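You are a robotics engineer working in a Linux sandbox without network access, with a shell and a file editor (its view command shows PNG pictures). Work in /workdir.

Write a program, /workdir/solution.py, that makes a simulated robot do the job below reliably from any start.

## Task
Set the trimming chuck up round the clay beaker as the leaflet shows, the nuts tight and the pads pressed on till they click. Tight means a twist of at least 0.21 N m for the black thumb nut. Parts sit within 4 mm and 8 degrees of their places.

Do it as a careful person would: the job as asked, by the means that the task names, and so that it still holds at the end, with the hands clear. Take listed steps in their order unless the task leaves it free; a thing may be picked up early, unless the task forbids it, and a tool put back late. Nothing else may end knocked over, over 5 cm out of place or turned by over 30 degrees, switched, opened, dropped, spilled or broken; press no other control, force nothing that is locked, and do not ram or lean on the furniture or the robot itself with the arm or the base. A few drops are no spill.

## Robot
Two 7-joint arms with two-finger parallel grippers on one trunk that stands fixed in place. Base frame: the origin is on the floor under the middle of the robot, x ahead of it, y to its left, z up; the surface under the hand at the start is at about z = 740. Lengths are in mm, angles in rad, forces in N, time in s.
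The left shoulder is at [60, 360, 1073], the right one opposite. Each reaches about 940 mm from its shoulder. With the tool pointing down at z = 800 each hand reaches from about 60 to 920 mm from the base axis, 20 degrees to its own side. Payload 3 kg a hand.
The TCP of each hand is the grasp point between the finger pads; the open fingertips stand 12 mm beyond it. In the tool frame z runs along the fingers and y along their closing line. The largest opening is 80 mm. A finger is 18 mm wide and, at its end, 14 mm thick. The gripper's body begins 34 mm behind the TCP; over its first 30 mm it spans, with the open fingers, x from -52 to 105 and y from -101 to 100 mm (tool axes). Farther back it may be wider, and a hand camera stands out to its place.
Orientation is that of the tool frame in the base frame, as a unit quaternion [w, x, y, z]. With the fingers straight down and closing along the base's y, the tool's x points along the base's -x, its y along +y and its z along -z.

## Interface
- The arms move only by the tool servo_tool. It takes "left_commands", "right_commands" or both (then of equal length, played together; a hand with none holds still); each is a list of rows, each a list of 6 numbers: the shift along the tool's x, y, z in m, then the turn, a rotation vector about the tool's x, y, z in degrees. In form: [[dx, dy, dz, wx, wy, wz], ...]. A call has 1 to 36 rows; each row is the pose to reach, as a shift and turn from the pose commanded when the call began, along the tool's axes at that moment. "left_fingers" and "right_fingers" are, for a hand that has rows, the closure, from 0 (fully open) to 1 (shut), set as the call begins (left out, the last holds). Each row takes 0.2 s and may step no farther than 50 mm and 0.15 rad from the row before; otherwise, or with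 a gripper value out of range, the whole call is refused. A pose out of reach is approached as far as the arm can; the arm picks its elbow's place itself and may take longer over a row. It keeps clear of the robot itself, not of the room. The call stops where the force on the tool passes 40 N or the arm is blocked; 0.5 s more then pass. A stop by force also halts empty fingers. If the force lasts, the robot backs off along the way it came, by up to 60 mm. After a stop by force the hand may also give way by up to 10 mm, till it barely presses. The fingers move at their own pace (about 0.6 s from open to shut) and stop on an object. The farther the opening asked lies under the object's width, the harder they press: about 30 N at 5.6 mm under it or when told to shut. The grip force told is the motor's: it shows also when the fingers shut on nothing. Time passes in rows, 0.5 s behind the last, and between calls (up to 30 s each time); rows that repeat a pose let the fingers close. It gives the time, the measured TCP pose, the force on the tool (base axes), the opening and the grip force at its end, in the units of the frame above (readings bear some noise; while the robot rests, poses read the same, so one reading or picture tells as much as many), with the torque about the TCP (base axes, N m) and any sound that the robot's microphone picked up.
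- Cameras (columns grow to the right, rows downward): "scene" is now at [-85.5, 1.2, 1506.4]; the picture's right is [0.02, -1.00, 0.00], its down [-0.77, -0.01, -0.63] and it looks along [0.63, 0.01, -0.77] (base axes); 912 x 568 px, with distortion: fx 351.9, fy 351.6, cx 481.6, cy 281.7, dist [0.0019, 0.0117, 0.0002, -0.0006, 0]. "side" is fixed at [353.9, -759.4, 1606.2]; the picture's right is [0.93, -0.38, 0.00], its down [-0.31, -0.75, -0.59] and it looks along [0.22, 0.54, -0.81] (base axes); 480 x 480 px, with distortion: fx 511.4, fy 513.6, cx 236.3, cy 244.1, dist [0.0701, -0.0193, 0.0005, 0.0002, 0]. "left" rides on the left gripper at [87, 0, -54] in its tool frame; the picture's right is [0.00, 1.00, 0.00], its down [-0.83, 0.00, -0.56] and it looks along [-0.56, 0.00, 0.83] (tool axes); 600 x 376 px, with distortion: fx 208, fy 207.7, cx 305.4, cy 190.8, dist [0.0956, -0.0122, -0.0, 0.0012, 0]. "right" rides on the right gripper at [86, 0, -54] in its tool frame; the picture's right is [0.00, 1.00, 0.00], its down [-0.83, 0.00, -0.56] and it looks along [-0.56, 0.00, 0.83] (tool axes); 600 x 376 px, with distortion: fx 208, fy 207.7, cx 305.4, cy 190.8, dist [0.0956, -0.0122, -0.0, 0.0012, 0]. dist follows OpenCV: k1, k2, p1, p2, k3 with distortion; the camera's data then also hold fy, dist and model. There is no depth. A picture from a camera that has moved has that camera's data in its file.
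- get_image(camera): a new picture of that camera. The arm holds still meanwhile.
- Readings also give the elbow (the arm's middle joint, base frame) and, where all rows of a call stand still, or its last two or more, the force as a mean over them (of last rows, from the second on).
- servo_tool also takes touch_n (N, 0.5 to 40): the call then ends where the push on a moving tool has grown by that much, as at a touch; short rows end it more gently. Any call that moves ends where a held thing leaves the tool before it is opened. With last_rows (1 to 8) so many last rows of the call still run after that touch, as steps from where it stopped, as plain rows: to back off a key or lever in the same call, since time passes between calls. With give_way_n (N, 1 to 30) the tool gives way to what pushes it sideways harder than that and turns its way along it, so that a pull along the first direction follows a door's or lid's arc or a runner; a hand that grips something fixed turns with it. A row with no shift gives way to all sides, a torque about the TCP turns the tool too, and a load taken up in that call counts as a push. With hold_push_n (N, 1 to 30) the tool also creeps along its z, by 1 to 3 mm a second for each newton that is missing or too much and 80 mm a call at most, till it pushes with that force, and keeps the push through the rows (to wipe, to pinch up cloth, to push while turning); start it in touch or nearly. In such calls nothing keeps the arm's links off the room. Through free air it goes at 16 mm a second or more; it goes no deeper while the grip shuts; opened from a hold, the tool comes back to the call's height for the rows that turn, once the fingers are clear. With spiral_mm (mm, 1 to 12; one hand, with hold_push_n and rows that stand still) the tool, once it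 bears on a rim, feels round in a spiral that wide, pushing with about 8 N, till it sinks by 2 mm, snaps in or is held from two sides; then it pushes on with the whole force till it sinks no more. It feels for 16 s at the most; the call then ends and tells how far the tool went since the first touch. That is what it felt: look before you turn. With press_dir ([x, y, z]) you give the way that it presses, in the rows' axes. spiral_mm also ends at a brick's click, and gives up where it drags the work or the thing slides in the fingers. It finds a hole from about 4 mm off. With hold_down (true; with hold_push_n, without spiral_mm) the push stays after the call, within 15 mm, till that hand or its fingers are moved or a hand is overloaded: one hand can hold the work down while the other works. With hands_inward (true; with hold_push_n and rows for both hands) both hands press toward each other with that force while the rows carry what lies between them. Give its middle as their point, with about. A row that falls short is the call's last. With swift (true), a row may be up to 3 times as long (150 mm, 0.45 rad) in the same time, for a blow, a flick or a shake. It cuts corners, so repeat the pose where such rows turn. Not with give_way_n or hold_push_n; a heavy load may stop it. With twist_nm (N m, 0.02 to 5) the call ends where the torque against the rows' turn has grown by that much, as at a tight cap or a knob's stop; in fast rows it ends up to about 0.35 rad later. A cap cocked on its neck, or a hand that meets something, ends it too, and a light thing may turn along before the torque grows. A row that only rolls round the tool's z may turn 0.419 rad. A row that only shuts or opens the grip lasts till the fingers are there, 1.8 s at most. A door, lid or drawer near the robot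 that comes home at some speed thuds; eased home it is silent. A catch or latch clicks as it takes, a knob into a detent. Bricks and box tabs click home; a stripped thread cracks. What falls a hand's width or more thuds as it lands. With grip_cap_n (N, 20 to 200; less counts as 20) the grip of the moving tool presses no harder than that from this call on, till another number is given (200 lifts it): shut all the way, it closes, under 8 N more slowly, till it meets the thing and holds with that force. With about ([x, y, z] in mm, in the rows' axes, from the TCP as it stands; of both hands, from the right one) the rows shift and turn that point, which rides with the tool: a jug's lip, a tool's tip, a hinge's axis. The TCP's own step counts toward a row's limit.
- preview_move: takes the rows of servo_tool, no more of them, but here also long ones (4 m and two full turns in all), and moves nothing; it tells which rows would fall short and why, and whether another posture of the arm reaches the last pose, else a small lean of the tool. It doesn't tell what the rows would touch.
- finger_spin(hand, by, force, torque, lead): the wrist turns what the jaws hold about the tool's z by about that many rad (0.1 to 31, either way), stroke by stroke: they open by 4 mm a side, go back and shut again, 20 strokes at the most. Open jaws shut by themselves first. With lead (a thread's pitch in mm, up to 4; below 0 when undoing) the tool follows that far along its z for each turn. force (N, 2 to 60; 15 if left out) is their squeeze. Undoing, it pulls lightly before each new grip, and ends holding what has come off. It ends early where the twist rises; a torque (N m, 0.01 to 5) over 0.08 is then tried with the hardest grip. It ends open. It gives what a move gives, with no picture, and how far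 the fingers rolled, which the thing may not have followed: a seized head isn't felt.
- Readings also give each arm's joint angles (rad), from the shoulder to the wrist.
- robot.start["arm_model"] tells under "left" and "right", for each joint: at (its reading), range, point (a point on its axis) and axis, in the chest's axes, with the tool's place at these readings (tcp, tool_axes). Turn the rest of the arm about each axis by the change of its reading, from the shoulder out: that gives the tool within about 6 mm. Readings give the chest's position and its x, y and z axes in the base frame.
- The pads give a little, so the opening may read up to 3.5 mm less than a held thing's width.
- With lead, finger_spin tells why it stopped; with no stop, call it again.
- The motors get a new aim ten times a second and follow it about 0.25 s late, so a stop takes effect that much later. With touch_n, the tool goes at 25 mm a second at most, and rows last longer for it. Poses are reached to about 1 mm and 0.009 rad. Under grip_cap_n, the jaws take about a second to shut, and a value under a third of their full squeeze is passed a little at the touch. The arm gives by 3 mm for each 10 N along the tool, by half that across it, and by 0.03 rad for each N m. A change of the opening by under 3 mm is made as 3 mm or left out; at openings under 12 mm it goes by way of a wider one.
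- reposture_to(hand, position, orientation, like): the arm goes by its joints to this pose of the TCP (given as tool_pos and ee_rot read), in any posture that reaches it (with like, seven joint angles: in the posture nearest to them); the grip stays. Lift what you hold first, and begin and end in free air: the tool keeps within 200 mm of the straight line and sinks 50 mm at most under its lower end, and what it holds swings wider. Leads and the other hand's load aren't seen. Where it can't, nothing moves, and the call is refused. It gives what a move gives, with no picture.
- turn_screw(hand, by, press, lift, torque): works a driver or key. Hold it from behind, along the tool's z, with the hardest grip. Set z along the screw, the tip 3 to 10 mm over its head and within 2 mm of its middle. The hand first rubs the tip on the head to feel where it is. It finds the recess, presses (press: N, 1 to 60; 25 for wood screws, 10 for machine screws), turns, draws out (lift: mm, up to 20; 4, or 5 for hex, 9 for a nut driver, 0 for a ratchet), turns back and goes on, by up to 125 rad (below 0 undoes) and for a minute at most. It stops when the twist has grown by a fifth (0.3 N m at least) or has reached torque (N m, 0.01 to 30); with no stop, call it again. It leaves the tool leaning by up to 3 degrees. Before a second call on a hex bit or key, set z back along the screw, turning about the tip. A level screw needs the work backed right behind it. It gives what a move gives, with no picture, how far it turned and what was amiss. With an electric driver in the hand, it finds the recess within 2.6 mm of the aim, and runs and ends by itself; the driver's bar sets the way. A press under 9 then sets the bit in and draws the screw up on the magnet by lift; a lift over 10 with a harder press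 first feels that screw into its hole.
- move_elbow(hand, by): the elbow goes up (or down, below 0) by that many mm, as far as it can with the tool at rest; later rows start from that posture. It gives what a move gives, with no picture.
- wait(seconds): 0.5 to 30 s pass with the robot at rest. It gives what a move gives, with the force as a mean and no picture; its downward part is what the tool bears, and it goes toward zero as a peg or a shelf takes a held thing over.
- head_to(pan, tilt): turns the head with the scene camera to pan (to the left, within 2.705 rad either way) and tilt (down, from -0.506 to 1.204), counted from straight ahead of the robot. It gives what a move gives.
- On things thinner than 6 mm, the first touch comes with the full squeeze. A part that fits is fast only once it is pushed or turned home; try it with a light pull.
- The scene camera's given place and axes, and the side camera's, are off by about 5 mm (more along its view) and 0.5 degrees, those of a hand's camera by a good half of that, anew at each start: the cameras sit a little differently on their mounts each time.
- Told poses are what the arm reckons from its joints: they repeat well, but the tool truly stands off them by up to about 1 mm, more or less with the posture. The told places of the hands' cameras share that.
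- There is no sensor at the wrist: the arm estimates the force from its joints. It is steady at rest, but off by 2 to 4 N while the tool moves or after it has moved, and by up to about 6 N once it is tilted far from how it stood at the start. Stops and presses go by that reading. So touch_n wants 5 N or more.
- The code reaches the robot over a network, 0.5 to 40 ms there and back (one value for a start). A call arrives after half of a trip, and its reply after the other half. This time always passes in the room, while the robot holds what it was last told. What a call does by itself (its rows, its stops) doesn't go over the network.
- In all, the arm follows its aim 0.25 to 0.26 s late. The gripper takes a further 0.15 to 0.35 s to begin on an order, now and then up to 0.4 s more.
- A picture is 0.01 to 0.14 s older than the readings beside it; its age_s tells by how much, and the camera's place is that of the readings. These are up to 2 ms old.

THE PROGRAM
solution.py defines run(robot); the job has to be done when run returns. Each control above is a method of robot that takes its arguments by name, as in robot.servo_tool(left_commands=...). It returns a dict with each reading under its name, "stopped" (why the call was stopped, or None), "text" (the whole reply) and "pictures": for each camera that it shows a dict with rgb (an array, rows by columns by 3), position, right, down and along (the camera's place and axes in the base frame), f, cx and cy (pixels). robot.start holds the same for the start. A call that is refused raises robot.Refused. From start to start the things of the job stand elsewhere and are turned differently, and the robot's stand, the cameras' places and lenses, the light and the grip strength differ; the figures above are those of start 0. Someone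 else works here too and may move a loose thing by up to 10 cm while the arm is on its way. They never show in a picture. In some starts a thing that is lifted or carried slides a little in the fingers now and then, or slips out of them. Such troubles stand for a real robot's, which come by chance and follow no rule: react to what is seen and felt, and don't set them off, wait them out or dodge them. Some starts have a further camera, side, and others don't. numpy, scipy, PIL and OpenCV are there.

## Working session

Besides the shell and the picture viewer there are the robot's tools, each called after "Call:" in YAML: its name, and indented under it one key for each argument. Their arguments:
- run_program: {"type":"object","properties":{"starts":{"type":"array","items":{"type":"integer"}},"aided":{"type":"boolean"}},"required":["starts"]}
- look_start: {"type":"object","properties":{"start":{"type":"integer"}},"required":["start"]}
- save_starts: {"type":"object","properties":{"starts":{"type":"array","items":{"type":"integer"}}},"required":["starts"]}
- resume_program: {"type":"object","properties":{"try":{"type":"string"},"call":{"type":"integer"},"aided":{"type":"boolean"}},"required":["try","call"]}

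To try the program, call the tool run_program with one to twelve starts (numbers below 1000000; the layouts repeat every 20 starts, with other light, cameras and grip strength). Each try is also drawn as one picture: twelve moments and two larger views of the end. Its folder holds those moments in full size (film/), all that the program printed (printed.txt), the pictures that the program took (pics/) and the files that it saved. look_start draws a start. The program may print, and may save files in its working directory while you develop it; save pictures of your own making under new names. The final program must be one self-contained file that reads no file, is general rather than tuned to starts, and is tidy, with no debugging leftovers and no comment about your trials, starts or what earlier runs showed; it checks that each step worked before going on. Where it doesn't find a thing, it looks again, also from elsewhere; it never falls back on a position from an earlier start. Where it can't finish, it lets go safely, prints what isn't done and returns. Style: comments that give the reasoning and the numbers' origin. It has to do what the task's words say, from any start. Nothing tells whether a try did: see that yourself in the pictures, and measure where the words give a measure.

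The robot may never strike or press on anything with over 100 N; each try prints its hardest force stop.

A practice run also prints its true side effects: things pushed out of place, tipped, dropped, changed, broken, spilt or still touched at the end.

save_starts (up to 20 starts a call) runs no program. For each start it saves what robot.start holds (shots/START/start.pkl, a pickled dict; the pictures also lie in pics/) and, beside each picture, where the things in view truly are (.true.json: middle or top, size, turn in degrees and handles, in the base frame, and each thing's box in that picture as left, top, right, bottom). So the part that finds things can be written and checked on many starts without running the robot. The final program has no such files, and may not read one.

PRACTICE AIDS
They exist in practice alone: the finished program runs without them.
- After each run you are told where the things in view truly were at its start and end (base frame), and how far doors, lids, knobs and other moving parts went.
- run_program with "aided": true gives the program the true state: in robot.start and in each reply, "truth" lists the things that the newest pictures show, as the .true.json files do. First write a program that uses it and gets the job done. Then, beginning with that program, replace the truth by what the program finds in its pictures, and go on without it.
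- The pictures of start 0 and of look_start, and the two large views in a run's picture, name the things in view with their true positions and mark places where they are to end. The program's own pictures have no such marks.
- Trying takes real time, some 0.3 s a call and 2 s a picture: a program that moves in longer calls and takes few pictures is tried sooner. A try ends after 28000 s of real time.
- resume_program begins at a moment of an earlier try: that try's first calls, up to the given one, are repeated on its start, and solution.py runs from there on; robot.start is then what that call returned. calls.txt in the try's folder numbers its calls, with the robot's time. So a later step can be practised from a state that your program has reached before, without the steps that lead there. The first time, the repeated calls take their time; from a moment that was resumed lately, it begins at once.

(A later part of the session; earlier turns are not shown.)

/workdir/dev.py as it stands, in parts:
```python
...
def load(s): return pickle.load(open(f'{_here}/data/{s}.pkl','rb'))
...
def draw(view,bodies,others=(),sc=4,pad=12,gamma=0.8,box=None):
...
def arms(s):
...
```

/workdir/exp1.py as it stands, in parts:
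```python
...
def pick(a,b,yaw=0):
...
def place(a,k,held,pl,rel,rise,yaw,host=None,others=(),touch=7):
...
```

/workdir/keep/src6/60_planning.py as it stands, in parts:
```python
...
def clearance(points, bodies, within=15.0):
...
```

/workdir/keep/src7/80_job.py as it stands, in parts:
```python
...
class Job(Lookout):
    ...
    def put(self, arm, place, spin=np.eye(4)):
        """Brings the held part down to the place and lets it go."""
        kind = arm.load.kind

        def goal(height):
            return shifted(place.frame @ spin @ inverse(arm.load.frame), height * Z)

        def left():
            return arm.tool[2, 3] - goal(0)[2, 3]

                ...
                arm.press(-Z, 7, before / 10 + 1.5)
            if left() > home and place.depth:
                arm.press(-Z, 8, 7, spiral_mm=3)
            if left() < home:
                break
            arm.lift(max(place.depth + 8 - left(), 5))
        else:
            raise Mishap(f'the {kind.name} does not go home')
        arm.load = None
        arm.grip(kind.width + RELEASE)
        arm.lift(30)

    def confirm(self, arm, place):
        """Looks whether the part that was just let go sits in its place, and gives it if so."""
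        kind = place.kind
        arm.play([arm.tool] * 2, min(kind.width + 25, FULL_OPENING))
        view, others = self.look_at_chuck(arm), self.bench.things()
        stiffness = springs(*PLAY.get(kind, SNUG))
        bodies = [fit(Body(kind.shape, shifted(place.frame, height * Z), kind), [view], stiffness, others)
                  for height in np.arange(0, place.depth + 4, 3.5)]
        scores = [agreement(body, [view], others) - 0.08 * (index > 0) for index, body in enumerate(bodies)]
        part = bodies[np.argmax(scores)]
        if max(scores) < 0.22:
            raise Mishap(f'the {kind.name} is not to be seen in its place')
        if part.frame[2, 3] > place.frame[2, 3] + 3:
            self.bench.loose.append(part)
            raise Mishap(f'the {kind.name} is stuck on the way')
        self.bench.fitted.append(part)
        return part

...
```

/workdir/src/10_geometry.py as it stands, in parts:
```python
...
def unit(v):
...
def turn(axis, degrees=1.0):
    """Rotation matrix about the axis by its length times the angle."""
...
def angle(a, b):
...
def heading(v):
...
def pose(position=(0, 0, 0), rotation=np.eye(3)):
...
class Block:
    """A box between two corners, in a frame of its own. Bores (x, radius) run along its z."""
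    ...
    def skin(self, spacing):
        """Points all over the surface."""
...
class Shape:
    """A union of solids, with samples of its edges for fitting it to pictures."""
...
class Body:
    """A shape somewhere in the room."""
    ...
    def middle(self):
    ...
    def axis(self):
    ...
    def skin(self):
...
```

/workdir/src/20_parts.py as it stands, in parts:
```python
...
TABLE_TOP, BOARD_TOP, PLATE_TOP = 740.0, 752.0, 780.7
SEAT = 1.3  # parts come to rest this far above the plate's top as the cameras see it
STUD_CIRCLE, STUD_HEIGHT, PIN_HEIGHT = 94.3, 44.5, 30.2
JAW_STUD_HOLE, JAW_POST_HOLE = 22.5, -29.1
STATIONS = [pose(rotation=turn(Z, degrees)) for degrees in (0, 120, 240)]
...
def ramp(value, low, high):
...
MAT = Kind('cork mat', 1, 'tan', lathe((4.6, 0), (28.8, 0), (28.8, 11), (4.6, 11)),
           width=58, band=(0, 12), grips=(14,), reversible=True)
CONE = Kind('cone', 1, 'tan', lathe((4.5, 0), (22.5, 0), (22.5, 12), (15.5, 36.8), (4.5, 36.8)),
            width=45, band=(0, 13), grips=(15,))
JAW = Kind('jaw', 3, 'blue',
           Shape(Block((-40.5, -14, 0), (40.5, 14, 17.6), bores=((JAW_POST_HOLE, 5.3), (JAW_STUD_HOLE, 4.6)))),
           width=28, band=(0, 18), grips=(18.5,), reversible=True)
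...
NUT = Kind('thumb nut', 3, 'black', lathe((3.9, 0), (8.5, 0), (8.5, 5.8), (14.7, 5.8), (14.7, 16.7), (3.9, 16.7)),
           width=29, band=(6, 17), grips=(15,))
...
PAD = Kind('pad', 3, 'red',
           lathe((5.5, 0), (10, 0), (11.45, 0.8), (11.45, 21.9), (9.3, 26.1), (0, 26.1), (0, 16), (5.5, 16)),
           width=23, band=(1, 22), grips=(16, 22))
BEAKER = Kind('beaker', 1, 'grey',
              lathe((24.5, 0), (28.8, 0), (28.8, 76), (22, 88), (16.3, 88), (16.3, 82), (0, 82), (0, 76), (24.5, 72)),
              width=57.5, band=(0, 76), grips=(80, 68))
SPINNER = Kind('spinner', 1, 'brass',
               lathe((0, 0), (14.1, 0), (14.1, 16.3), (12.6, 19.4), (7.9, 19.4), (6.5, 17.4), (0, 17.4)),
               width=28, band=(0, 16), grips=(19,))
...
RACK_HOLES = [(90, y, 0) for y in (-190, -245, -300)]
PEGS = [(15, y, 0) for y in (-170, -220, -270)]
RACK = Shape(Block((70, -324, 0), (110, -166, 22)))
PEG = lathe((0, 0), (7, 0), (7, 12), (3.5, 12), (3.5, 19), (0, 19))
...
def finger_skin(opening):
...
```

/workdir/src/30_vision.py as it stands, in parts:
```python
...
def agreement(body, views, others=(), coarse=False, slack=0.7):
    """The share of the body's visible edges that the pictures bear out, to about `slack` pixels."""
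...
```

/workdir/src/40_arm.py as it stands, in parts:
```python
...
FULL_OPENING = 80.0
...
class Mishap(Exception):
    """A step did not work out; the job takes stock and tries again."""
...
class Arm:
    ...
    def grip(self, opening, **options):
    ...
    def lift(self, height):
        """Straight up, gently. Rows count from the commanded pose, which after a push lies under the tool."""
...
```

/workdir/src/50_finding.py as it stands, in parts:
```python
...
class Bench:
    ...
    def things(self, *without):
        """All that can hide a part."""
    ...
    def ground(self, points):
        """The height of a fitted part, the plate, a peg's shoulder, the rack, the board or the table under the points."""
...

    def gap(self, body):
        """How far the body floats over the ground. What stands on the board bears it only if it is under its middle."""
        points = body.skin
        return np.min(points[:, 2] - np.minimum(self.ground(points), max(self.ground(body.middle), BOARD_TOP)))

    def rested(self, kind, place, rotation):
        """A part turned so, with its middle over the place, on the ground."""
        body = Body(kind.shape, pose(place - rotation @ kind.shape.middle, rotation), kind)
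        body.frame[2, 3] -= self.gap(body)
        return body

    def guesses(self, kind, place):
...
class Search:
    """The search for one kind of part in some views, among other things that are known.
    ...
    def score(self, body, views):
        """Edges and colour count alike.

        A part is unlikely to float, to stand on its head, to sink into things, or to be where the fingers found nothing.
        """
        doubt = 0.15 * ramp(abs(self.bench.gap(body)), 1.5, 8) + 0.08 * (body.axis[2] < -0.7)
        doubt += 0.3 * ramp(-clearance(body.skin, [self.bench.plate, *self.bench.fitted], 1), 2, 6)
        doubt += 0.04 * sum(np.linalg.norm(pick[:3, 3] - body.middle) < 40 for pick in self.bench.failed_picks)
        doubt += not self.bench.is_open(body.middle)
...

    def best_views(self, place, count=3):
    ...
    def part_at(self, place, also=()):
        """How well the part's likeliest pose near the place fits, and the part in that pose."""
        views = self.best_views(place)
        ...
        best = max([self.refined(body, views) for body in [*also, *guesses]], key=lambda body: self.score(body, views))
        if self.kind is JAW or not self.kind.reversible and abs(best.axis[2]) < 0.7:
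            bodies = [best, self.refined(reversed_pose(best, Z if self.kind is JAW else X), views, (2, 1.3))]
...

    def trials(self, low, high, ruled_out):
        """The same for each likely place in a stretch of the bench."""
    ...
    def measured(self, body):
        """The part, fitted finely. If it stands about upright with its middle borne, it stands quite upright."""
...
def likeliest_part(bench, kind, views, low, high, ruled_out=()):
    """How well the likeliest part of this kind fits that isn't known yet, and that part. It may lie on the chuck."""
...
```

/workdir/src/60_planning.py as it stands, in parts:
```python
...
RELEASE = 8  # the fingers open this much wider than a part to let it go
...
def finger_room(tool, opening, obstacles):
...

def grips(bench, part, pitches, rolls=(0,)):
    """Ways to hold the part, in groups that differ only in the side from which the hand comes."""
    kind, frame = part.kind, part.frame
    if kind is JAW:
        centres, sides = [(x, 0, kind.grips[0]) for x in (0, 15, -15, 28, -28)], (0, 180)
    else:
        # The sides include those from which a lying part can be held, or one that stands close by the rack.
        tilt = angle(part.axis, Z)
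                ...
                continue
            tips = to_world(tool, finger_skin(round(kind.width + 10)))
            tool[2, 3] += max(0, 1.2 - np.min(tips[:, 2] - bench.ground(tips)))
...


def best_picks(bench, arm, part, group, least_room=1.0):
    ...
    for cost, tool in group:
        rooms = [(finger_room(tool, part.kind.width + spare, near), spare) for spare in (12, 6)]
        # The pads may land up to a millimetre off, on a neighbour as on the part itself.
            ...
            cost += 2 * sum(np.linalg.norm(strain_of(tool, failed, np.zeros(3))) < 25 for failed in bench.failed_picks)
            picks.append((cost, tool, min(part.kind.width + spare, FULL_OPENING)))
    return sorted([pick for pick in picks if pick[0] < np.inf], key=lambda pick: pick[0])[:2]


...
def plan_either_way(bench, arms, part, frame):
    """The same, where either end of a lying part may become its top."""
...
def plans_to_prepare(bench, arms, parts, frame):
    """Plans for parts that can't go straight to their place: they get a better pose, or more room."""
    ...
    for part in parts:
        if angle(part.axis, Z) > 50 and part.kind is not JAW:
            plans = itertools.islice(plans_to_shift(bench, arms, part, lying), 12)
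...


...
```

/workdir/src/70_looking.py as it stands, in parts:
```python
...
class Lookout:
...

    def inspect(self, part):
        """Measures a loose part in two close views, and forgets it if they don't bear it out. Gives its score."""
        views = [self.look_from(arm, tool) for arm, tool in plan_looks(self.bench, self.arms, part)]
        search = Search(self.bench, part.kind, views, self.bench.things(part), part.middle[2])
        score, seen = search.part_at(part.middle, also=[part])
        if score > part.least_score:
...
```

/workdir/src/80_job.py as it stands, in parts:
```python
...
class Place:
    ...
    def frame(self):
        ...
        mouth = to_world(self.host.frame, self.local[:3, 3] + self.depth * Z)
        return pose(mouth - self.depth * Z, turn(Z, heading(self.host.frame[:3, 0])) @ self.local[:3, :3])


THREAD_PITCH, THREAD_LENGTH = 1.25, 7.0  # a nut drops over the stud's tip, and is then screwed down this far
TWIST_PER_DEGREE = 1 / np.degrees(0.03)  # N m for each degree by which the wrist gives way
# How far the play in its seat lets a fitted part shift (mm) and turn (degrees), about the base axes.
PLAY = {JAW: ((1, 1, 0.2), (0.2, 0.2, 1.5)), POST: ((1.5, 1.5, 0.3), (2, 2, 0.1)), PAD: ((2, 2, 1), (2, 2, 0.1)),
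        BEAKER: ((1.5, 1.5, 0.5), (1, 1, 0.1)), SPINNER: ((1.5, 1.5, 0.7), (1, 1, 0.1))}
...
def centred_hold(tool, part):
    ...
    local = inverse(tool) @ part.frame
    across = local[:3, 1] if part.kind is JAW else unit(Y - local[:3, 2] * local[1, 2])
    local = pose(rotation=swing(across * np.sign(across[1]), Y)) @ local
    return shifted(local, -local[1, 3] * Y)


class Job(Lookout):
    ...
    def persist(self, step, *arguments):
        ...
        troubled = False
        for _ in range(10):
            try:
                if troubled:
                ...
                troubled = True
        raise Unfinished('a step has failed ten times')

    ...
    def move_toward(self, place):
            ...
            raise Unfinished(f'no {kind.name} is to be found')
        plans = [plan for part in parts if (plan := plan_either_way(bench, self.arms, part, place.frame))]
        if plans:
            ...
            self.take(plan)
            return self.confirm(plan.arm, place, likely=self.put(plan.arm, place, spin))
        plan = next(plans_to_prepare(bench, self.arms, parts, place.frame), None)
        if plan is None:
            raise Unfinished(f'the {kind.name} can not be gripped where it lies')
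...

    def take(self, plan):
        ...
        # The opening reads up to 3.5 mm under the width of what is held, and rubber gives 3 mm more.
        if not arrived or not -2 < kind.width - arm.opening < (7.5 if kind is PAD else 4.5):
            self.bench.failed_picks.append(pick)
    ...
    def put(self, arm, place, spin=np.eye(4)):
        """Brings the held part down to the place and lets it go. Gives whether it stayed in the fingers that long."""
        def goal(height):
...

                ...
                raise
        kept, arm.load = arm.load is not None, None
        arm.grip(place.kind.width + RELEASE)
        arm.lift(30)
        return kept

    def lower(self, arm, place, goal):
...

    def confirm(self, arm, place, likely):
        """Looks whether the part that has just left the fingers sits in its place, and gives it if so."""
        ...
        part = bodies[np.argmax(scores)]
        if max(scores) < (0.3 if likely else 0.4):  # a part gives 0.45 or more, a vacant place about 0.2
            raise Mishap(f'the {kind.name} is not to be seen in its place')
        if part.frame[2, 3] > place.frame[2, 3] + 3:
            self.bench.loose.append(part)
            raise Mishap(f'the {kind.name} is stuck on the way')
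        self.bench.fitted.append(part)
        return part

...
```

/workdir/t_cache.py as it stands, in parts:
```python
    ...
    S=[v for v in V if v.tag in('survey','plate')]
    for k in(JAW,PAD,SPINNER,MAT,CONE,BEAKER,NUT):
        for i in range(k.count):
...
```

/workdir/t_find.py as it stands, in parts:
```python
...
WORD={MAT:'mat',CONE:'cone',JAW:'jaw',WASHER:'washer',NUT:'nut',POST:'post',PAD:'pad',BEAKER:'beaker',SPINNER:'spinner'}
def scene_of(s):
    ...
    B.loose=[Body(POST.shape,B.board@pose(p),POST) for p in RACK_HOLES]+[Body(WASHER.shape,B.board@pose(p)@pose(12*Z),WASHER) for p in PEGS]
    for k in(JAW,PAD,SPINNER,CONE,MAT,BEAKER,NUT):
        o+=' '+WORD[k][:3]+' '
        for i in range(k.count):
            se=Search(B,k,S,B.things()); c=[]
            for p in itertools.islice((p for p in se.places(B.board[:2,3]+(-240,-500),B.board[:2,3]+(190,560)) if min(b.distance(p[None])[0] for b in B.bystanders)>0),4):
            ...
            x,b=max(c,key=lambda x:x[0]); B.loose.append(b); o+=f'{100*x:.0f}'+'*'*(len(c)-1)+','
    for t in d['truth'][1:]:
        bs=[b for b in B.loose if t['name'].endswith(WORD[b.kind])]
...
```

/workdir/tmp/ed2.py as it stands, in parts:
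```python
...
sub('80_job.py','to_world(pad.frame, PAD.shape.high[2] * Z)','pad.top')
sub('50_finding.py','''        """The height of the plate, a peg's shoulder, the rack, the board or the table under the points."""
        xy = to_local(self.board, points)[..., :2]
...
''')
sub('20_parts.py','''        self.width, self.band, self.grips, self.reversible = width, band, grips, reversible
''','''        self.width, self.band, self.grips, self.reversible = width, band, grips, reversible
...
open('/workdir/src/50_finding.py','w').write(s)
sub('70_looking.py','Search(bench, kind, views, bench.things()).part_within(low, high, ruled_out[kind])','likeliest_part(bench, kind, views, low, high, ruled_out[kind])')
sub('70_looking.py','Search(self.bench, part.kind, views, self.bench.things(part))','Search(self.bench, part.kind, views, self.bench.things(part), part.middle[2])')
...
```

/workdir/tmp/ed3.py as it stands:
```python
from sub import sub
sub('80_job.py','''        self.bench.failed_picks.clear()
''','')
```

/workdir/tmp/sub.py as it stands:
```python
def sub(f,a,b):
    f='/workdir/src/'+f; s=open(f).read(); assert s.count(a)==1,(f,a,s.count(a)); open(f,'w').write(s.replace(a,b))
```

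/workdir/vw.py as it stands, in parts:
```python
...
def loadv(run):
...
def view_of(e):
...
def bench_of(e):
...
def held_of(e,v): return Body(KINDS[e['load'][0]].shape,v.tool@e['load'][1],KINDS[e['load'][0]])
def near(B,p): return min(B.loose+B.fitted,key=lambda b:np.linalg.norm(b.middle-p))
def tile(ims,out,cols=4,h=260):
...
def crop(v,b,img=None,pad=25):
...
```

```bash
cd /workdir && grep -v "\. servo\|\. pic\|chuck plate\|hold \[" runs/025_start101/log.txt | awk '$1>170' | cut -c1-150
```

```text
 177   = 0.82 pad[ 575.2 -384.7  753.1] t0
 177  > inspect thumb nut[ 782.4 -356.2  753. ] t2
 185   = 0.56 thumb nut[ 785.1 -356.4  748.4] t0
 185  > inspect jaw[808.  222.6 760.8] t1
 194   = 0.90 jaw[807.9 222.1 760.8] t0
 208  > inspect cone[622.5 314.2 771.2] t1
 216   = 0.74 cone[622.9 313.8 770.4] t0
 216 > take left beaker at [633.  386.5 796. ] cost 0.4 lean 0 b 0 open 69.5 to [810.1 345.4 752. ]
 222  last look 0.77 beaker[633.1 386.7 795.9] t0
 227 > lay_down left beaker at [633.1 386.7 795.9] cost 0.4 lean 0 b 0 open 69.5 to [810.1 345.4 752. ]
 227  > put left beaker@[810.1 345.4 752. ] 
 240   = True
 240  > inspect beaker[810.1 345.4 796. ] t0
 248   = 0.76 beaker[810.8 344.7 796. ] t0
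 248 > move_toward cork mat@[715.1  25.4 781.9]
 248  > take left cork mat at [585.1 205.5 757.5] cost 3.3 lean 5 b 5 open 64 to [715.1  25.4 781.9]
 252   last look 0.74 cork mat[585.1 205.3 757.6] t0
 257  > put left cork mat@[715.1  25.4 781.9] 
 269   = True
 269  > confirm left cork mat@[715.6  25.3 782.3]
 271   = cork mat[715.7  25.1 787.6] t0 0.79@782 0.53@785 0.34@791 0.36@793
 271  = cork mat[715.7  25.1 787.6] t0
 271 > move_toward cone@[715.8  25.  794.4]
 271  > take left cone at [622.9 313.8 770.4] cost 1.4 lean 0 b 0 open 57 to [715.8  25.  794.4]
 276   last look 0.66 cone[623.3 313.9 770.3] t0
 281  > put left cone@[715.8  25.  794.4] 
 293   = True
 293  > confirm left cone@[715.6  25.8 794.3]
 295   = cone[716.   26.  812.7] t0 0.67@794 0.42@797 0.20@801 0.15@804
 295  = cone[716.   26.  812.7] t0
 295 > move_toward jaw@[787.3  25.8 782.4]
 295  > take left jaw at [676.  271.  760.8] cost 2.1 lean 10 b 10 open 40 to [787.3  25.8 782.4]
 300   last look 0.91 jaw[676.2 271.  760.8] t0
 305  > put left jaw@[787.3  25.8 782.4] 
 318   = True
 318  > confirm left jaw@[787.1  25.6 782.3]
 320   = jaw[787.   25.8 791.1] t0 0.84@782 0.43@786 0.28@789 0.23@793
 320  = jaw[787.   25.8 791.1] t0
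 320 > move_toward jaw@[680.   87.8 782.4]
 320  > take left jaw at [807.9 222.1 760.8] cost 2.2 lean 5 b 5 open 40 to [680.   87.8 782.4]
 325   last look 0.90 jaw[807.6 222.1 760.7] t0
 330  > put left jaw@[680.   87.8 782.4] 
 332   INJECT jaw d3 [701.9  91.  887.2]
 334   . wait r 0 t505 [ 380.8 -581.2 1050.8] F [-0.3  2.2  1.4] Tz-0.05 w80.1 y0.46 {'seconds': 1.0} 
 337   = False
 337  > confirm left jaw@[680.   87.8 782.4]
 339   !! Mishap('the jaw is not to be seen in its place') 0.36@782 0.37@786 0.32@789 0.31@793 0.36@796 0.36@800
 339  !! Mishap('the jaw is not to be seen in its place')
 339 > take_stock
 355  > inspect jaw[702.7 122.8 798.2] t95
 362   = 0.88 jaw[702.6 121.9 797.9] t84
 362 > move_toward jaw@[679.1  87.6 782. ]
 362  > take left beaker at [810.8 344.7 796. ] cost 0.3 lean 0 b 0 open 69.5 to [570.1 225.4 752. ]
 367   last look 0.75 beaker[811.2 345.  796. ] t0
 372  > lay_down left beaker at [811.2 345.  796. ] cost 0.3 lean 0 b 0 open 69.5 to [570.1 225.4 752. ]
 372   > put left beaker@[570.1 225.4 752. ] 
 384    = True
 384   > inspect beaker[570.1 225.4 796. ] t0
 391    = 0.78 beaker[570.1 225.  796. ] t0
 391 > move_toward jaw@[680.3  87.9 782. ]
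 391  > take left jaw at [729.8 403.6 758.5] cost 0.8 lean 0 b 18 open 40 to [570.1 342.7 762.1]
 395   last look 0.87 jaw[729.9 403.7 758.5] t18
 400  > lay_down left jaw at [729.9 403.7 758.5] cost 0.8 lean 0 b 18 open 40 to [570.1 342.7 762.1]
 400   > put left jaw@[570.1 342.7 762.1] 
 415    = True
 415   > inspect jaw[570.1 345.4 770.5] t18
 421    = 0.92 jaw[572.9 343.2 760.8] t0
 421 > move_toward jaw@[680.3  87.9 782. ]
 421  > take left beaker at [570.1 225.  796. ] cost 0.3 lean 0 b 0 open 69.5 to [730.1 265.4 752. ]
 426   last look 0.75 beaker[570.2 225.  796.1] t0
 431  > lay_down left beaker at [570.2 225.  796.1] cost 0.3 lean 0 b 0 open 69.5 to [730.1 265.4 752. ]
 431   > put left beaker@[730.1 265.4 752. ] 
 433    INJECT beaker d3 [698.7 258.2 947.5]
 435    . wait r 0 t724 [ 379.7 -580.1 1049.5] F [0.3 0.8 0.1] Tz-0.15 w80.1 y0.11 {'seconds': 1.0} 
 438    = False
 438   > inspect beaker[730.1 265.4 796. ] t0
 444    = 0.69 beaker[771.9 330.5 779.4] t88
 444 > move_toward jaw@[680.3  87.9 782. ]
 444  > take left jaw at [572.9 343.2 760.8] cost 0.9 lean 15 b 15 open 34 to [570.1 225.4 752. ]
 448   last look 0.84 jaw[573.2 343.5 760.8] t0
 453  > lay_down left jaw at [573.2 343.5 760.8] cost 0.9 lean 15 b 15 open 34 to [570.1 225.4 752. ]
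 453   > put left jaw@[570.1 225.4 752. ] 
 465    = True
 465   > inspect jaw[570.1 225.4 760.8] t0
 471    = 0.91 jaw[570.3 223.5 760.8] t0
 471 > move_toward jaw@[679.3  87.7 781.8]
 471  > take left jaw at [570.3 223.5 760.8] cost 0.9 lean 15 b 15 open 34 to [570.1 225.4 752. ]
 476   last look 0.88 jaw[569.9 223.6 760.7] t0
 481  > lay_down left jaw at [569.9 223.6 760.7] cost 0.9 lean 15 b 15 open 34 to [570.1 225.4 752. ]
 481   > put left jaw@[570.1 225.4 752. ] 
 496    = True
 496   > inspect jaw[570.1 225.4 760.8] t0
 502    = 0.92 jaw[572.2 224.3 760.8] t0
 502 > move_toward jaw@[681.1  87.9 781.8]
 502  > take left jaw at [572.2 224.3 760.8] cost 6.3 lean 5 b 5 open 40 to [681.1  87.9 781.8]
 506   last look 0.90 jaw[571.8 224.1 760.7] t0
 511  > put left jaw@[681.1  87.9 781.8] 
 563   = True
 563  > confirm left jaw@[679.   87.7 781.6]
 565   = jaw[679.6  88.  790.4] t0 0.84@782 0.51@785 0.43@789 0.31@792
 565  = jaw[679.6  88.  790.4] t0
 565 > move_toward jaw@[680.1 -36.6 782.1]
 565  !! Unfinished('the jaw can not be gripped where it lies')
```

```bash
cd /workdir && grep -v "\. servo\|chuck plate\|\. move_\|\. wait" runs/025_start103/log.txt | awk '$1>1296' | awk '/\. pic/{printf "%s ",$1; next}{print}' | cut -c1-170
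```

```text
1298   INJECT pad d3 [708.4  24.8 891.2]
1303   = False
1303  > confirm right pad@[708.7  25.  837.1]
1305 1305   !! Mishap('the pad is not to be seen in its place') 0.23@837 0.33@841 0.37@844 0.26@847 0.18@851 0.21@854
1305  !! Mishap('the pad is not to be seen in its place')
1305 > take_stock
1308 1311 1314 1318 1321 1324 1324  > inspect pad[806.4 568.8 751. ] t92
1329 1332 1332   = 0.25 pad[806.4 568.8 751. ] t92
1336 1339 1343 1346 1346  > inspect pad[751.9  -5.7 793.7] t80
1351 1356 1356   = 0.09 pad[751.9  -5.7 793.7] t80
1360 1363 1367 1370 1373 1373  > inspect pad[753.9 -37.4 793.4] t91
1378 1383 1383   = 0.05 pad[753.9 -37.4 793.4] t91
1388 1391 1395 1398 1398  > inspect pad[708.1  24.6 850.9] t177
1401 1405 1405   = 0.51 pad[707.9  26.3 848.4] t179
1405 > move_toward pad@[708.3  25.2 837. ]
1405  > take right pad at [ 543.5 -383.8  753.1] cost 1.1 lean 5 b 5 open 35 to [708.3  25.2 837. ]
1412 1412   last look 0.74 pad[ 543.  -383.7  753.1] t0
1417  > put right pad@[708.3  25.2 837. ] 
1422 1422   hold [-0.4  0.1  0.1 -0.   0.7  0. ] a0.56 
1427   !! Mishap('stopped in row 1 (right hand): the force on the tool passed its limit at 43 N (the readings are from after the stop); the commanded pose is now the meas
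1427  !! Mishap('stopped in row 1 (right hand): the force on the tool passed its limit at 43 N (the readings are from after the stop); the commanded pose is now the measu
1427 > lay_down right pad at [711.2  26.2 875.1] cost 1.2 lean 6 b 6 open 22.3 to [569.8  25.3 782. ]
1427  > put right pad@[569.8  25.3 782. ] 
1429   INJECT pad d47 [636.3  26.5 906.5]
1432   !! Slipped('injected pad')
1432  !! Slipped('injected pad')
1432 > take_stock
1435 1439 1442 1447 1450 1453 1453  > inspect pad[555.4  20.3 793.2] t87
1457 1460 1460   = 0.77 pad[555.5  19.5 793.1] t91
1460 > move_toward pad@[708.4  25.5 837.2]
1460  > take left pad at [ 505.9 -102.7  765.1] cost 1.6 lean 0 b 0 open 35 to [708.4  25.5 837.2]
1466 1466   last look 0.78 pad[ 505.3 -103.1  765.1] t0
1471  > put left pad@[708.4  25.5 837.2] 
1476 1476   hold [-0.7 -0.   0.1  0.   1.2 -0. ] a0.69 truth [-0.8 -0.6  0.4] tilt 1.1/0
1483 1483   hold [ 0.  -0.1  0.  -0.   0.7  0. ] a0.28 truth [-0.9 -0.2 -7.5] tilt 1.2/1
1490 1490   hold [ 0.  -0.1  0.3 -0.   0.9  0. ] a0.30 truth [-0.9 -0.6 -7.8] tilt 1.7/1
1493 1496 1496   hold [0. 0. 0. 0. 0. 0.] a0.19 truth [-1.4 -0.6 -7.8] tilt 0.2/2
1499 1499   hold [ 0.1  0.   0.  -0.   0.3  0. ] a0.32 truth [-1.4 -0.8 -7.6] tilt 0.2/3
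1506 1506   hold [ 0.   0.1  0.  -0.   0.1  0. ] a0.30 truth [-0.8 -0.3 -7.1] tilt 0.4/2
1509 1509   hold [ 0.  -0.1 -0.   0.   0.1 -0. ] a0.32 truth [-1.4 -0.8 -7.4] tilt 0.1/3
1516 1516   hold [ 0.1  0.2 -0.1 -0.   0.2  0. ] a0.38 truth [-0.7 -0.5 -7.2] tilt 0.5/3
1519 1519   hold [ 0.1 -0.  -0.   0.  -0.  -0. ] a0.29 truth [-1.2 -0.4 -7. ] tilt 0.2/3
1526 1526   hold [ 0.1 -0.2 -0.2 -0.  -0.1  0. ] a0.37 truth [-1.2 -0.3 -7.6] tilt 0.1/3
1529 1529   hold [-0.  0.  0.  0.  0. -0.] a0.32 truth [-1.3 -0.2 -7.2] tilt 0.2/3
1534   !! Mishap('the pad does not go home')
1534  !! Mishap('the pad does not go home')
1534 > lay_down left pad at [711.2  25.6 873.8] cost 1.0 lean 4 b 4 open 22.0 to [520.5 -94.7 752. ]
1534  > put left pad@[520.5 -94.7 752. ] 
1539 1539   hold [ 0.1  0.  -0.2 -0.  -0.4  0. ] a0.30 truth [-0.8 -0.2 -6.8] tilt 0.3/2
1542 1542   hold [ 0.   0.1  0.1  0.   0.1 -0. ] a0.34 truth [-1.3 -0.9 -7.1] tilt 0.3/2
1546   = True
1546  > inspect pad[520.5 -94.7 765. ] t0
1552 1557 1557   = 0.82 pad[521.  -94.3 765.1] t0
1558 > take_stock
1558 > move_toward pad@[710.7  23.1 836.8]
1558  > take right pad at [521.  -94.3 765.1] cost 1.7 lean 5 b 5 open 35 to [710.7  23.1 836.8]
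1561 1561   last look 0.79 pad[521.5 -94.  765.1] t0
1566  > put right pad@[710.7  23.1 836.8] 
1571 1571   hold [-0.2 -0.   0.7  0.   1.1  0. ] a0.58 truth [-0.4  0.2 -0.9] tilt 1.2/1
1576   !! Mishap('stopped in row 1 (right hand): the force on the tool passed its limit at 42 N (the readings are from after the stop); the commanded pose is now the meas
1576  !! Mishap('stopped in row 1 (right hand): the force on the tool passed its limit at 42 N (the readings are from after the stop); the commanded pose is now the measu
1576 > lay_down right pad at [712.4  25.  874. ] cost 0.8 lean 4 b 4 open 22.9 to [520.5 -94.7 752. ]
1576  > put right pad@[520.5 -94.7 752. ] 
1577   INJECT pad d329 [712.3  24.5 891. ]
1580   !! Slipped('injected pad')
1580  !! Slipped('injected pad')
1580 > take_stock
1584 1587 1590 1594 1597 1600 1600  > inspect pad[713.1 -41.7 794. ] t90
1605 1610 1610   = 0.77 pad[713.5 -41.5 793.6] t91
1610 > move_toward pad@[709.9  24.3 836.6]
1610  > take left spinner at [518.5 109.5 761.7] cost 1.3 lean 0 b 0 open 40 to [520.5 185.3 752. ]
1617 1617   last look 0.61 spinner[519.7 109.1 761.8] t0
1622  > lay_down left spinner at [519.7 109.1 761.8] cost 1.3 lean 0 b 0 open 40 to [520.5 185.3 752. ]
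1622   > put left spinner@[520.5 185.3 752. ] 
1627 1627    hold [-0.2  0.   0.3  0.   0.8 -0. ] a0.64 truth [ 0.2 -1.6 -0.2] tilt 0.6/0
1630 1630    hold [-0.1 -0.   0.   0.   0.1  0. ] a0.64 truth [ 0.8 -2.2 -0.7] tilt 0.3/1
1634    = True
1634   > inspect spinner[520.5 185.3 761.7] t0
1637 1640 1640    = 0.78 spinner[519.2 186.6 761.8] t0
1640 > move_toward pad@[709.9  23.2 836.7]
1640  > take left pad at [555.5  19.5 793.1] cost 2.1 lean 11 b 80 open 35 to [583.   24.1 793.5]
1646 1646   last look 0.76 pad[555.6  19.7 793.1] t91
1651  > lay_down left pad at [555.6  19.7 793.1] cost 2.1 lean 11 b 80 open 35 to [583.   24.1 793.5]
1651   > put left pad@[583.   24.1 793.5] 
1658 1661 1661    hold [ 1.3  0.  -1.9  0.  -0.9  0. ] a0.29 
1664 1664    hold [ 0.8  0.  -0.4 -0.   0.2  0. ] a0.57 
1668    = True
1668   > inspect pad[569.9  24.1 793.5] t90
1673 1678 1678    = 0.80 pad[569.1  23.3 793.3] t90
1678 > move_toward pad@[709.3  24.6 836.9]
1678  > take left pad at [569.1  23.3 793.3] cost 8.3 lean 61 b 30 open 29 to [709.3  24.6 836.9]
1685 1685   last look 0.79 pad[570.6  22.9 793.3] t90
1690  > put left pad@[709.3  24.6 836.9] 
1694   INJECT pad d3 [713.7  33.4 898.5]
1699   = False
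1699  > confirm left pad@[709.3  24.6 836.9]
1701 1701   !! Mishap('the pad is not to be seen in its place') 0.34@837 0.24@841 0.24@844 0.18@847 0.28@851 0.40@855
1701  !! Mishap('the pad is not to be seen in its place')
1701 > take_stock
1705 1708 1711 1715 1718 1721 1721  > inspect pad[829.5 553.8 751.2] t107
1727 1730 1730   = 0.27 pad[829.5 553.8 751.2] t107
1734 1737 1742 1745 1745  > inspect pad[807.7 -23.1 763.6] t92
1748 1751 1751   = 0.22 pad[807.7 -23.1 763.6] t92
1754 1757 1761 1764 1767 1767  > inspect pad[755.7  36.7 832.3] t87
1770 1774 1774   = 0.80 pad[756.2 -14.9 792.7] t88
1774 > move_toward pad@[708.4  24.8 836.8]
1774  > take right pad at [756.2 -14.9 792.7] cost 2.5 lean 12 b 100 open 29 to [557.1  18.4 793.5]
1780 1780   last look 0.66 pad[756.6 -13.7 792.9] t89
1785  > lay_down right pad at [756.6 -13.7 792.9] cost 2.5 lean 12 b 100 open 29 to [557.1  18.4 793.5]
1785   > put right pad@[557.1  18.4 793.5] 
1790 1793 1793    hold [ -0.8   0.    0.9   0.  -13.4  -0. ] a0.21 
1796 1796    hold [-0.2 -0.   0.2 -0.   0.3  0. ] a0.45 
1800    = True
1800   > inspect pad[568.4  24.9 793.5] t90
1806 1811 1811    = 0.80 pad[562.2  21.6 793.1] t89
```

```bash
cd /workdir && cat > tmp/m1.py <<'E'
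from vw import *
E=loadv('025_start103')
ims=[]
for n in (1305,1401,1405,1422,1476,1483,1701,1661):
    e=E[n]; v=view_of(e); b=Body(PAD.shape,pose((708.5,25,840))) if n!=1661 else held_of(e,v)
    ims.append(crop(v,b,pad=40))
tile(ims,'tmp/m1.png',4,280)
print([ (t['name'],t['centre'],t['tilt']) for t in E[1405]['truth'] if 'pad' in t['name']])
E
./py tmp/m1.py
```

```text
[('rubber pad', [506.0, -103.0, 765.0], 0)]
```

View /workdir/tmp/m1.png

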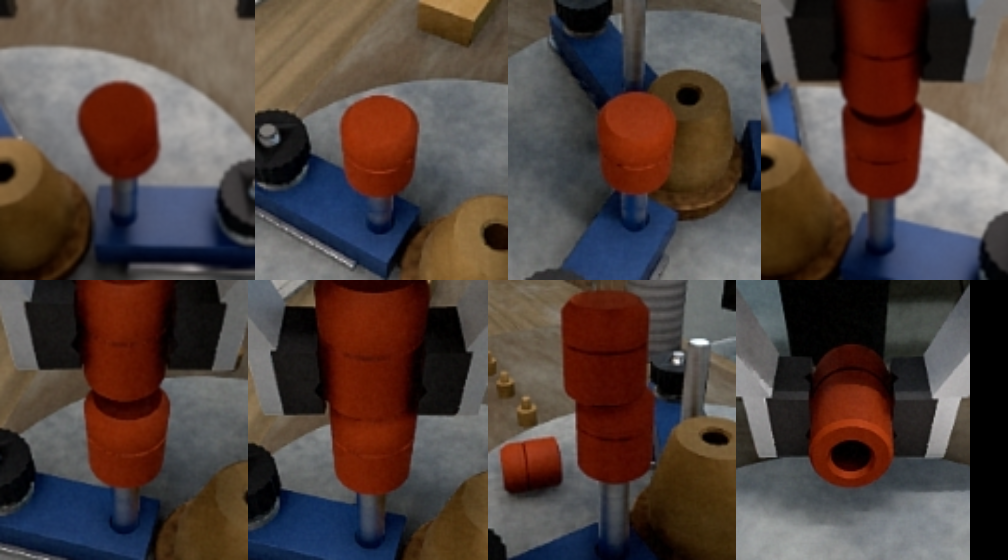

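```bash
cd /workdir && cat > tmp/ed4.py <<'E'
from sub import sub
sub('20_parts.py','RACK = Shape(Block((70, -324, 0), (110, -166, 22)))',
    'RACK = Shape(Block((-324, -110, 0), (-166, -70, 22), pose(rotation=turn(Z, 90)), [(y, 5.5) for _, y, _ in RACK_HOLES]))')
sub('50_finding.py','''        doubt = 0.15 * ramp(abs(self.bench.gap(body)), 1.5, 8) + 0.08 * (body.axis[2] < -0.7)
        doubt += 0.3 * ramp(-clearance(body.skin, [self.bench.plate, *self.bench.fitted], 1), 2, 6)
''','''        room = clearance(body.skin, self.bench.floors + self.others, 8)
        doubt = 0.15 * ramp(room, 1.5, 8) + 0.08 * (body.axis[2] < -0.7) + 0.3 * ramp(-room, 2, 7)
''')
sub('50_finding.py','if self.kind is JAW or not self.kind.reversible and abs(best.axis[2]) < 0.7:','if self.kind is JAW or not self.kind.reversible:')
sub('50_finding.py','''    def gap(self, body):
        """How far the body floats over the ground. What stands on the board bears it only if it is under its middle."""
        points = body.skin
        return np.min(points[:, 2] - np.minimum(self.ground(points), max(self.ground(body.middle), BOARD_TOP)))

    def rested(self, kind, place, rotation):
        """A part turned so, with its middle over the place, on the ground."""
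        body = Body(kind.shape, pose(place - rotation @ kind.shape.middle, rotation), kind)
        body.frame[2, 3] -= self.gap(body)
        return body
''','''    def rested(self, kind, place, rotation):
        """A part turned so, with its middle over the place, on the ground. What isn't under its middle can't bear it."""
        body = Body(kind.shape, pose(place - rotation @ kind.shape.middle, rotation), kind)
        body.frame[2, 3] += np.max(np.minimum(self.ground(body.skin), max(self.ground(place), BOARD_TOP)) - body.skin[:, 2])
        return body
''')
sub('70_looking.py','''    def inspect(self, part):
        """Measures a loose part in two close views, and forgets it if they don't bear it out. Gives its score."""''',
'''    def inspect(self, part, *other_guesses):
        """Measures a loose part in two close views, and forgets it if they don't bear it out. Gives its score."""''')
sub('70_looking.py','also=[part])','also=[part, *other_guesses])')
sub('80_job.py','''        return pose(mouth - self.depth * Z, turn(Z, heading(self.host.frame[:3, 0])) @ self.local[:3, :3])
''','''        return pose(mouth - self.depth * Z, turn(Z, heading(self.host.frame[:3, 0])) @ self.local[:3, :3])

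    def holds(self, part):
        """Every place guides its part, so one that is close by, upright and at the right height is in it."""
        off = (part.frame - self.frame)[:3, 3]
        return abs(off[2]) < 3 and np.linalg.norm(off) < 6 and angle(part.axis, Z) < 8
''')
sub('80_job.py','''    across = local[:3, 1] if part.kind is JAW else unit(Y - local[:3, 2] * local[1, 2])
''','''    across = local[:3, np.abs(local[1, :3]).argmax()] if part.kind is JAW else unit(Y - local[:3, 2] * local[1, 2])
''')
sub('80_job.py','for _ in range(10):\n            try:','for _ in range(20):\n            try:')
sub('80_job.py','a step has failed ten times','a step has not come off in twenty moves')
sub('80_job.py','''        plans = [plan for part in parts if (plan := plan_either_way''','''        for part in filter(place.holds, parts):
            bench.loose.remove(part)
            bench.fitted.append(part)
            return part
        # One that has fallen on the chuck would be in the way of the others.
        parts = [part for part in parts if bench.ground(part.middle) > PLATE_TOP] or parts
        plans = [plan for part in parts if (plan := plan_either_way''')
sub('80_job.py','''            return self.confirm(plan.arm, place, likely=self.put(plan.arm, place, spin))
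''','''            self.put(plan.arm, place, spin)
            return self.confirm(plan.arm, place)
''')
sub('80_job.py',''' and lets it go. Gives whether it stayed in the fingers that long."""''',''' and lets it go."""''')
sub('80_job.py','''        kept, arm.load = arm.load is not None, None
        arm.grip(place.kind.width + RELEASE)
        arm.lift(30)
        return kept
''','''        arm.load = None
        arm.grip(place.kind.width + RELEASE)
        arm.lift(30)
''')
sub('80_job.py','def confirm(self, arm, place, likely):','def confirm(self, arm, place):')
sub('80_job.py','''        if max(scores) < (0.3 if likely else 0.4):  # a part gives 0.45 or more, a vacant place about 0.2
            raise Mishap(f'the {kind.name} is not to be seen in its place')
        if part.frame[2, 3] > place.frame[2, 3] + 3:
            self.bench.loose.append(part)
            raise Mishap(f'the {kind.name} is stuck on the way')
''','''        if max(scores) < 0.42 or not place.holds(part):  # a part gives 0.45 or more, a vacant place about 0.2
            self.bench.loose.append(bodies[0])
            self.inspect(*bodies)
            raise Mishap(f'the {kind.name} is not plainly in its place')
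''')
sub('80_job.py','not -2 < kind.width - arm.opening <','not -2 < width_of(part) - arm.opening <')
sub('60_planning.py','''def grips(bench, part, pitches, rolls=(0,)):''','''def on_edge(part):
    """Whether it is a jaw on its narrow side. That is gripped by its faces and stood on end, and can then be laid flat."""
    return part.kind is JAW and abs(part.frame[2, 1]) > 0.7


def width_of(part):
    return np.ptp(JAW.band) if on_edge(part) else part.kind.width


def grips(bench, part, pitches, rolls=(0,)):''')
sub('60_planning.py','''    kind, frame = part.kind, part.frame
    if kind is JAW:
''','''    kind, frame = part.kind, part.frame
    if on_edge(part):
        frame = frame @ pose(kind.shape.middle, turn(X, -90 * np.sign(frame[2, 1]))) @ pose((kind.width / 2 - kind.band[1]) * Z)
    if kind is JAW:
''')
sub('60_planning.py','finger_skin(round(kind.width + 10))','finger_skin(round(width_of(part) + 10))')
sub('60_planning.py','finger_room(tool, part.kind.width + spare, near)','finger_room(tool, width_of(part) + spare, near)')
sub('60_planning.py','min(part.kind.width + spare, FULL_OPENING)','width_of(part) + spare')
sub('60_planning.py','if angle(part.axis, Z) > 50 and part.kind is not JAW:','if angle(part.axis, Z) > 50:')
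E
./py tmp/ed4.py && cat > tmp/m3.py <<'E'
from vw import *
E=loadv('025_start103'); B=bench_of(E[1305]); V=[view_of(E[n]) for n in (1401,1405)]
p=Body(PAD.shape,pose((708.7,25,837.1)),PAD); S=Search(B,PAD,V,B.things(),p.middle[2])
s,q=S.part_at(p.middle,also=[p]); q=S.measured(q); print(s,q.frame[:3,3],angle(q.axis,Z))
v=view_of(E[1305]); print(agreement(q,[v],B.things()))
ims=[draw(x,[q],sc=-260) for x in V+[v]]
E=loadv('025_start101'); B=bench_of(E[565]); A=arms(1); j=near(B,(702,122,798)); print(j.kind.name,j.frame,on_edge(j))
ims.append(draw(view_of(E[362]),[j],sc=-260,pad=40)); tile(ims,'tmp/m2.png',6,260)
for B in (B,bench_of(E[367])):
  j=near(B,(702,122,798)); fr=B.plate.frame@STATIONS[2]@pose((STUD_CIRCLE-JAW_STUD_HOLE,0,SEAT)); t=time.time()
  for i in range(4):
    pl=plan_either_way(B,A,j,fr)
    if pl: print('fit',pl.cost,angle(pl.pick[:3,2],-Z)); break
    pl=next(plans_to_prepare(B,A,[j],fr),None)
    if not pl: print('none'); break
    print(pl.part.kind.name,pl.arm.side,'lean',angle(pl.pick[:3,2],-Z),'open',pl.opening,pl.frame[:3,3],pl.frame[2,:3],time.time()-t); pl.part.frame=pl.frame
E
./py tmp/m3.py
```

```text
0.7744392300836993 [707.86  26.26 837.98] 0.15406016599194508
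0.22366755992577003
jaw [[  0.14  -0.11  -0.98 711.26]
 [  0.99  -0.07   0.14 120.67]
 [ -0.08  -0.99   0.1  797.02]
 [  0.     0.     0.     1.  ]] True
jaw right lean 25.927693365953086 open 24 [565.67 177.76 792.5 ] [-1.  0.  0.] 7.439101696014404
fit 8.372124070940473 59.99999999999999
jaw right lean 25.927693365953086 open 24 [574.47 193.   792.5 ] [-1.  0.  0.] 7.091557741165161
fit 8.606269640336627 59.999999999999986
```

View /workdir/tmp/m2.png

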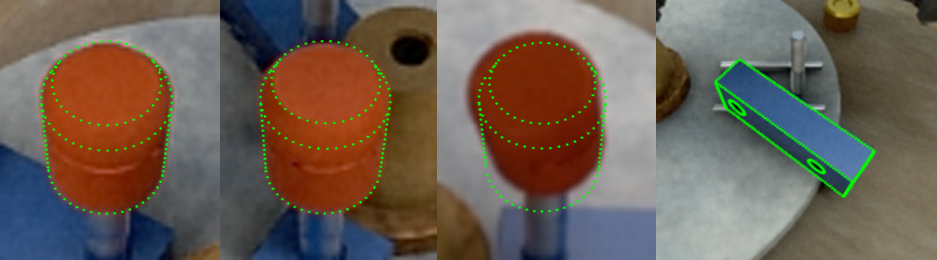

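```bash
cd /workdir && python - <<'E'
s=open('t_find.py').read()
a=s.index("            se=Search("); b=s.index("    for t in d['truth']")
s=s[:a]+"""            x,b=likeliest_part(B,k,S,B.board[:2,3]+(-225,-520),B.board[:2,3]+(200,560)); B.loose.append(b); o+=f'{100*x:.0f},'
"""+s[b:]
s=s.replace("(JAW,PAD,SPINNER,CONE,MAT,BEAKER,NUT)","(JAW,PAD,SPINNER,MAT,CONE,BEAKER,NUT)")
open('t_find.py','w').write(s)
E
timeout 570 ./py t_find.py $(seq 0 19) | cut -c1-220
```

```text
0 8s  jaw 88,88,87, pad 79,73,75, spi 75, mat 82, con 73, bea 66, nut 64,77,64, [('pad', 91)]
1 8s  jaw 87,88,85, pad 79,81,81, spi 75, mat 84, con 76, bea 78, nut 74,67,66, [('nut', 60), ('nut', 21)]
2 8s  jaw 85,87,85, pad 76,78,72, spi 72, mat 77, con 71, bea 69, nut 72,72,70, !jaw e5 tilt 0/0 y0 []
3 8s  jaw 75,80,83, pad 79,74,64, spi 72, mat 79, con 72, bea 71, nut 71,76,65, []
4 10s  jaw 86,82,87, pad 64,76,76, spi 74, mat 84, con 80, bea 78, nut 69,67,60, [('nut', 22)]
5 8s  jaw 83,82,88, pad 79,78,78, spi 76, mat 85, con 72, bea 78, nut 76,75,65, [('nut', 22)]
6 10s  jaw 85,90,86, pad 81,82,80, spi 73, mat 83, con 69, bea 76, nut 78,74,53, [('nut', 87)]
7 10s  jaw 85,81,80, pad 78,66,78, spi 74, mat 80, con 73, bea 74, nut 73,67,58, [('pad', 85)]
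8 9s  jaw 88,90,82, pad 74,77,69, spi 76, mat 83, con 76, bea 72, nut 69,67,73, [('pad', 90)]
9 11s  jaw 87,86,87, pad 79,77,80, spi 75, mat 78, con 67, bea 74, nut 72,72,60, !jaw e4 tilt 0/0 y0 [('nut', 58)]
10 8s  jaw 82,82,88, pad 75,78,70, spi 72, mat 78, con 71, bea 64, nut 69,65,67, []
11 8s  jaw 81,78,84, pad 76,78,82, spi 72, mat 81, con 74, bea 71, nut 76,69,70, []
12 8s  jaw 82,86,71, pad 81,78,69, spi 73, mat 78, con 66, bea 74, nut 66,67,73, []
13 9s  jaw 83,84,81, pad 75,77,73, spi 72, mat 78, con 69, bea 63, nut 68,71,73, !beaker e4 tilt 84/89 y0 !spinner e1 tilt 178/0 y0 []
14 8s  jaw 88,84,88, pad 79,79,80, spi 76, mat 84, con 72, bea 77, nut 72,77,74, []
15 11s  jaw 86,88,84, pad 80,67,79, spi 76, mat 45, con 43, bea 70, nut 65,73,67, !mat e454 tilt 17/0 y0 !cone e5 tilt 108/0 y0 []
16 10s  jaw 77,74,86, pad 80,70,77, spi 71, mat 71, con 54, bea 72, nut 70,65,70, [('nut', 20)]
17 13s  jaw 88,76,83, pad 78,73,79, spi 75, mat 79, con 58, bea 76, nut 76,54,42, [('nut', 97), ('nut', 64)]
18 10s  jaw 85,73,62, pad 77,78,73, spi 70, mat 81, con 65, bea 73, nut 69,71,71, !jaw e3 tilt 5/0 y0 []
19 14s  jaw 77,80,57, pad 77,76,77, spi 73, mat 80, con 67, bea 56, nut 74,76,67, !jaw e3 tilt 1/0 y0 !jaw e8 tilt 19/18 y179 !mat e3 tilt 1/0 y0 []
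```

```bash
cd /workdir && cat > tmp/r1.py <<'E'
from t_find import *
from vw import tile
ims=[]
for s,k in ((15,MAT),(19,JAW),(13,SPINNER)):
    d,B,V=scene_of(s); S=[v for v in V if v.tag in('survey','plate')]
    old=[(n,f) for n,f in pickle.load(open(f'keep/found/found{s}.pkl','rb'))]; K={v:k for k,v in WORD.items()}
    allb=[Body(K[n].shape,f,K[n]) for n,f in old]; b=[x for x in allb if x.kind is k][-1]
    B.loose=allb[:allb.index(b)]
    if s==15: B.loose=[x for x in B.loose if x.kind is not CONE]
    se=Search(B,k,S,B.things(),0); vs=se.best_views(b.middle)
    print(s,'old pose',b.middle,angle(b.axis,Z),'score',se.score(b,vs),'room',[(round(clearance(b.skin,[o],8),1)) for o in B.floors+se.others if clearance(b.skin,[o],8)<8],[t['centre'] for t in d['truth'] if t['name'].endswith(WORD[k])])
    for sc,p in se.trials(B.board[:2,3]+(-225,-520),B.board[:2,3]+(200,560),()): print('  ',round(sc,2),p.middle,angle(p.axis,Z).round())
    ims+=[draw(v,[b],sc=-200) for v in vs]
tile(ims,'tmp/m2.png',6,200)
E
./py tmp/r1.py
```

```text
15 old pose [484.29 105.39 757.12] 0.6718857234610157 score 0.754342031518846 room [np.float64(-0.7)] [[485.0, 105.0, 758.0]]
   0.36 [490.46 114.8  768.4 ] 28.0
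   0.32 [494.   135.25 777.5 ] 50.0
   0.4 [798.54 410.31 746.68] 5.0
   0.45 [723.19 491.25 753.21] 17.0
   0.32 [493.75 135.62 777.52] 50.0
19 old pose [749.29 445.39 762.33] 18.40028764441827 score 0.4735756701476665 room [np.float64(1.3), np.float64(-0.1)] [[757.0, 244.0, 761.0], [536.0, 325.0, 761.0], [743.0, 449.0, 760.0]]
   0.5 [751.5  444.1  761.31] 19.0
   0.57 [749.18 445.41 762.44] 19.0
13 old pose [461.54  35.33 760.62] 177.99818846707106 score 0.7164281562495481 room [np.float64(-1.5)] [[462.0, 35.0, 762.0]]
   0.72 [461.52  35.29 760.65] 178.0
```

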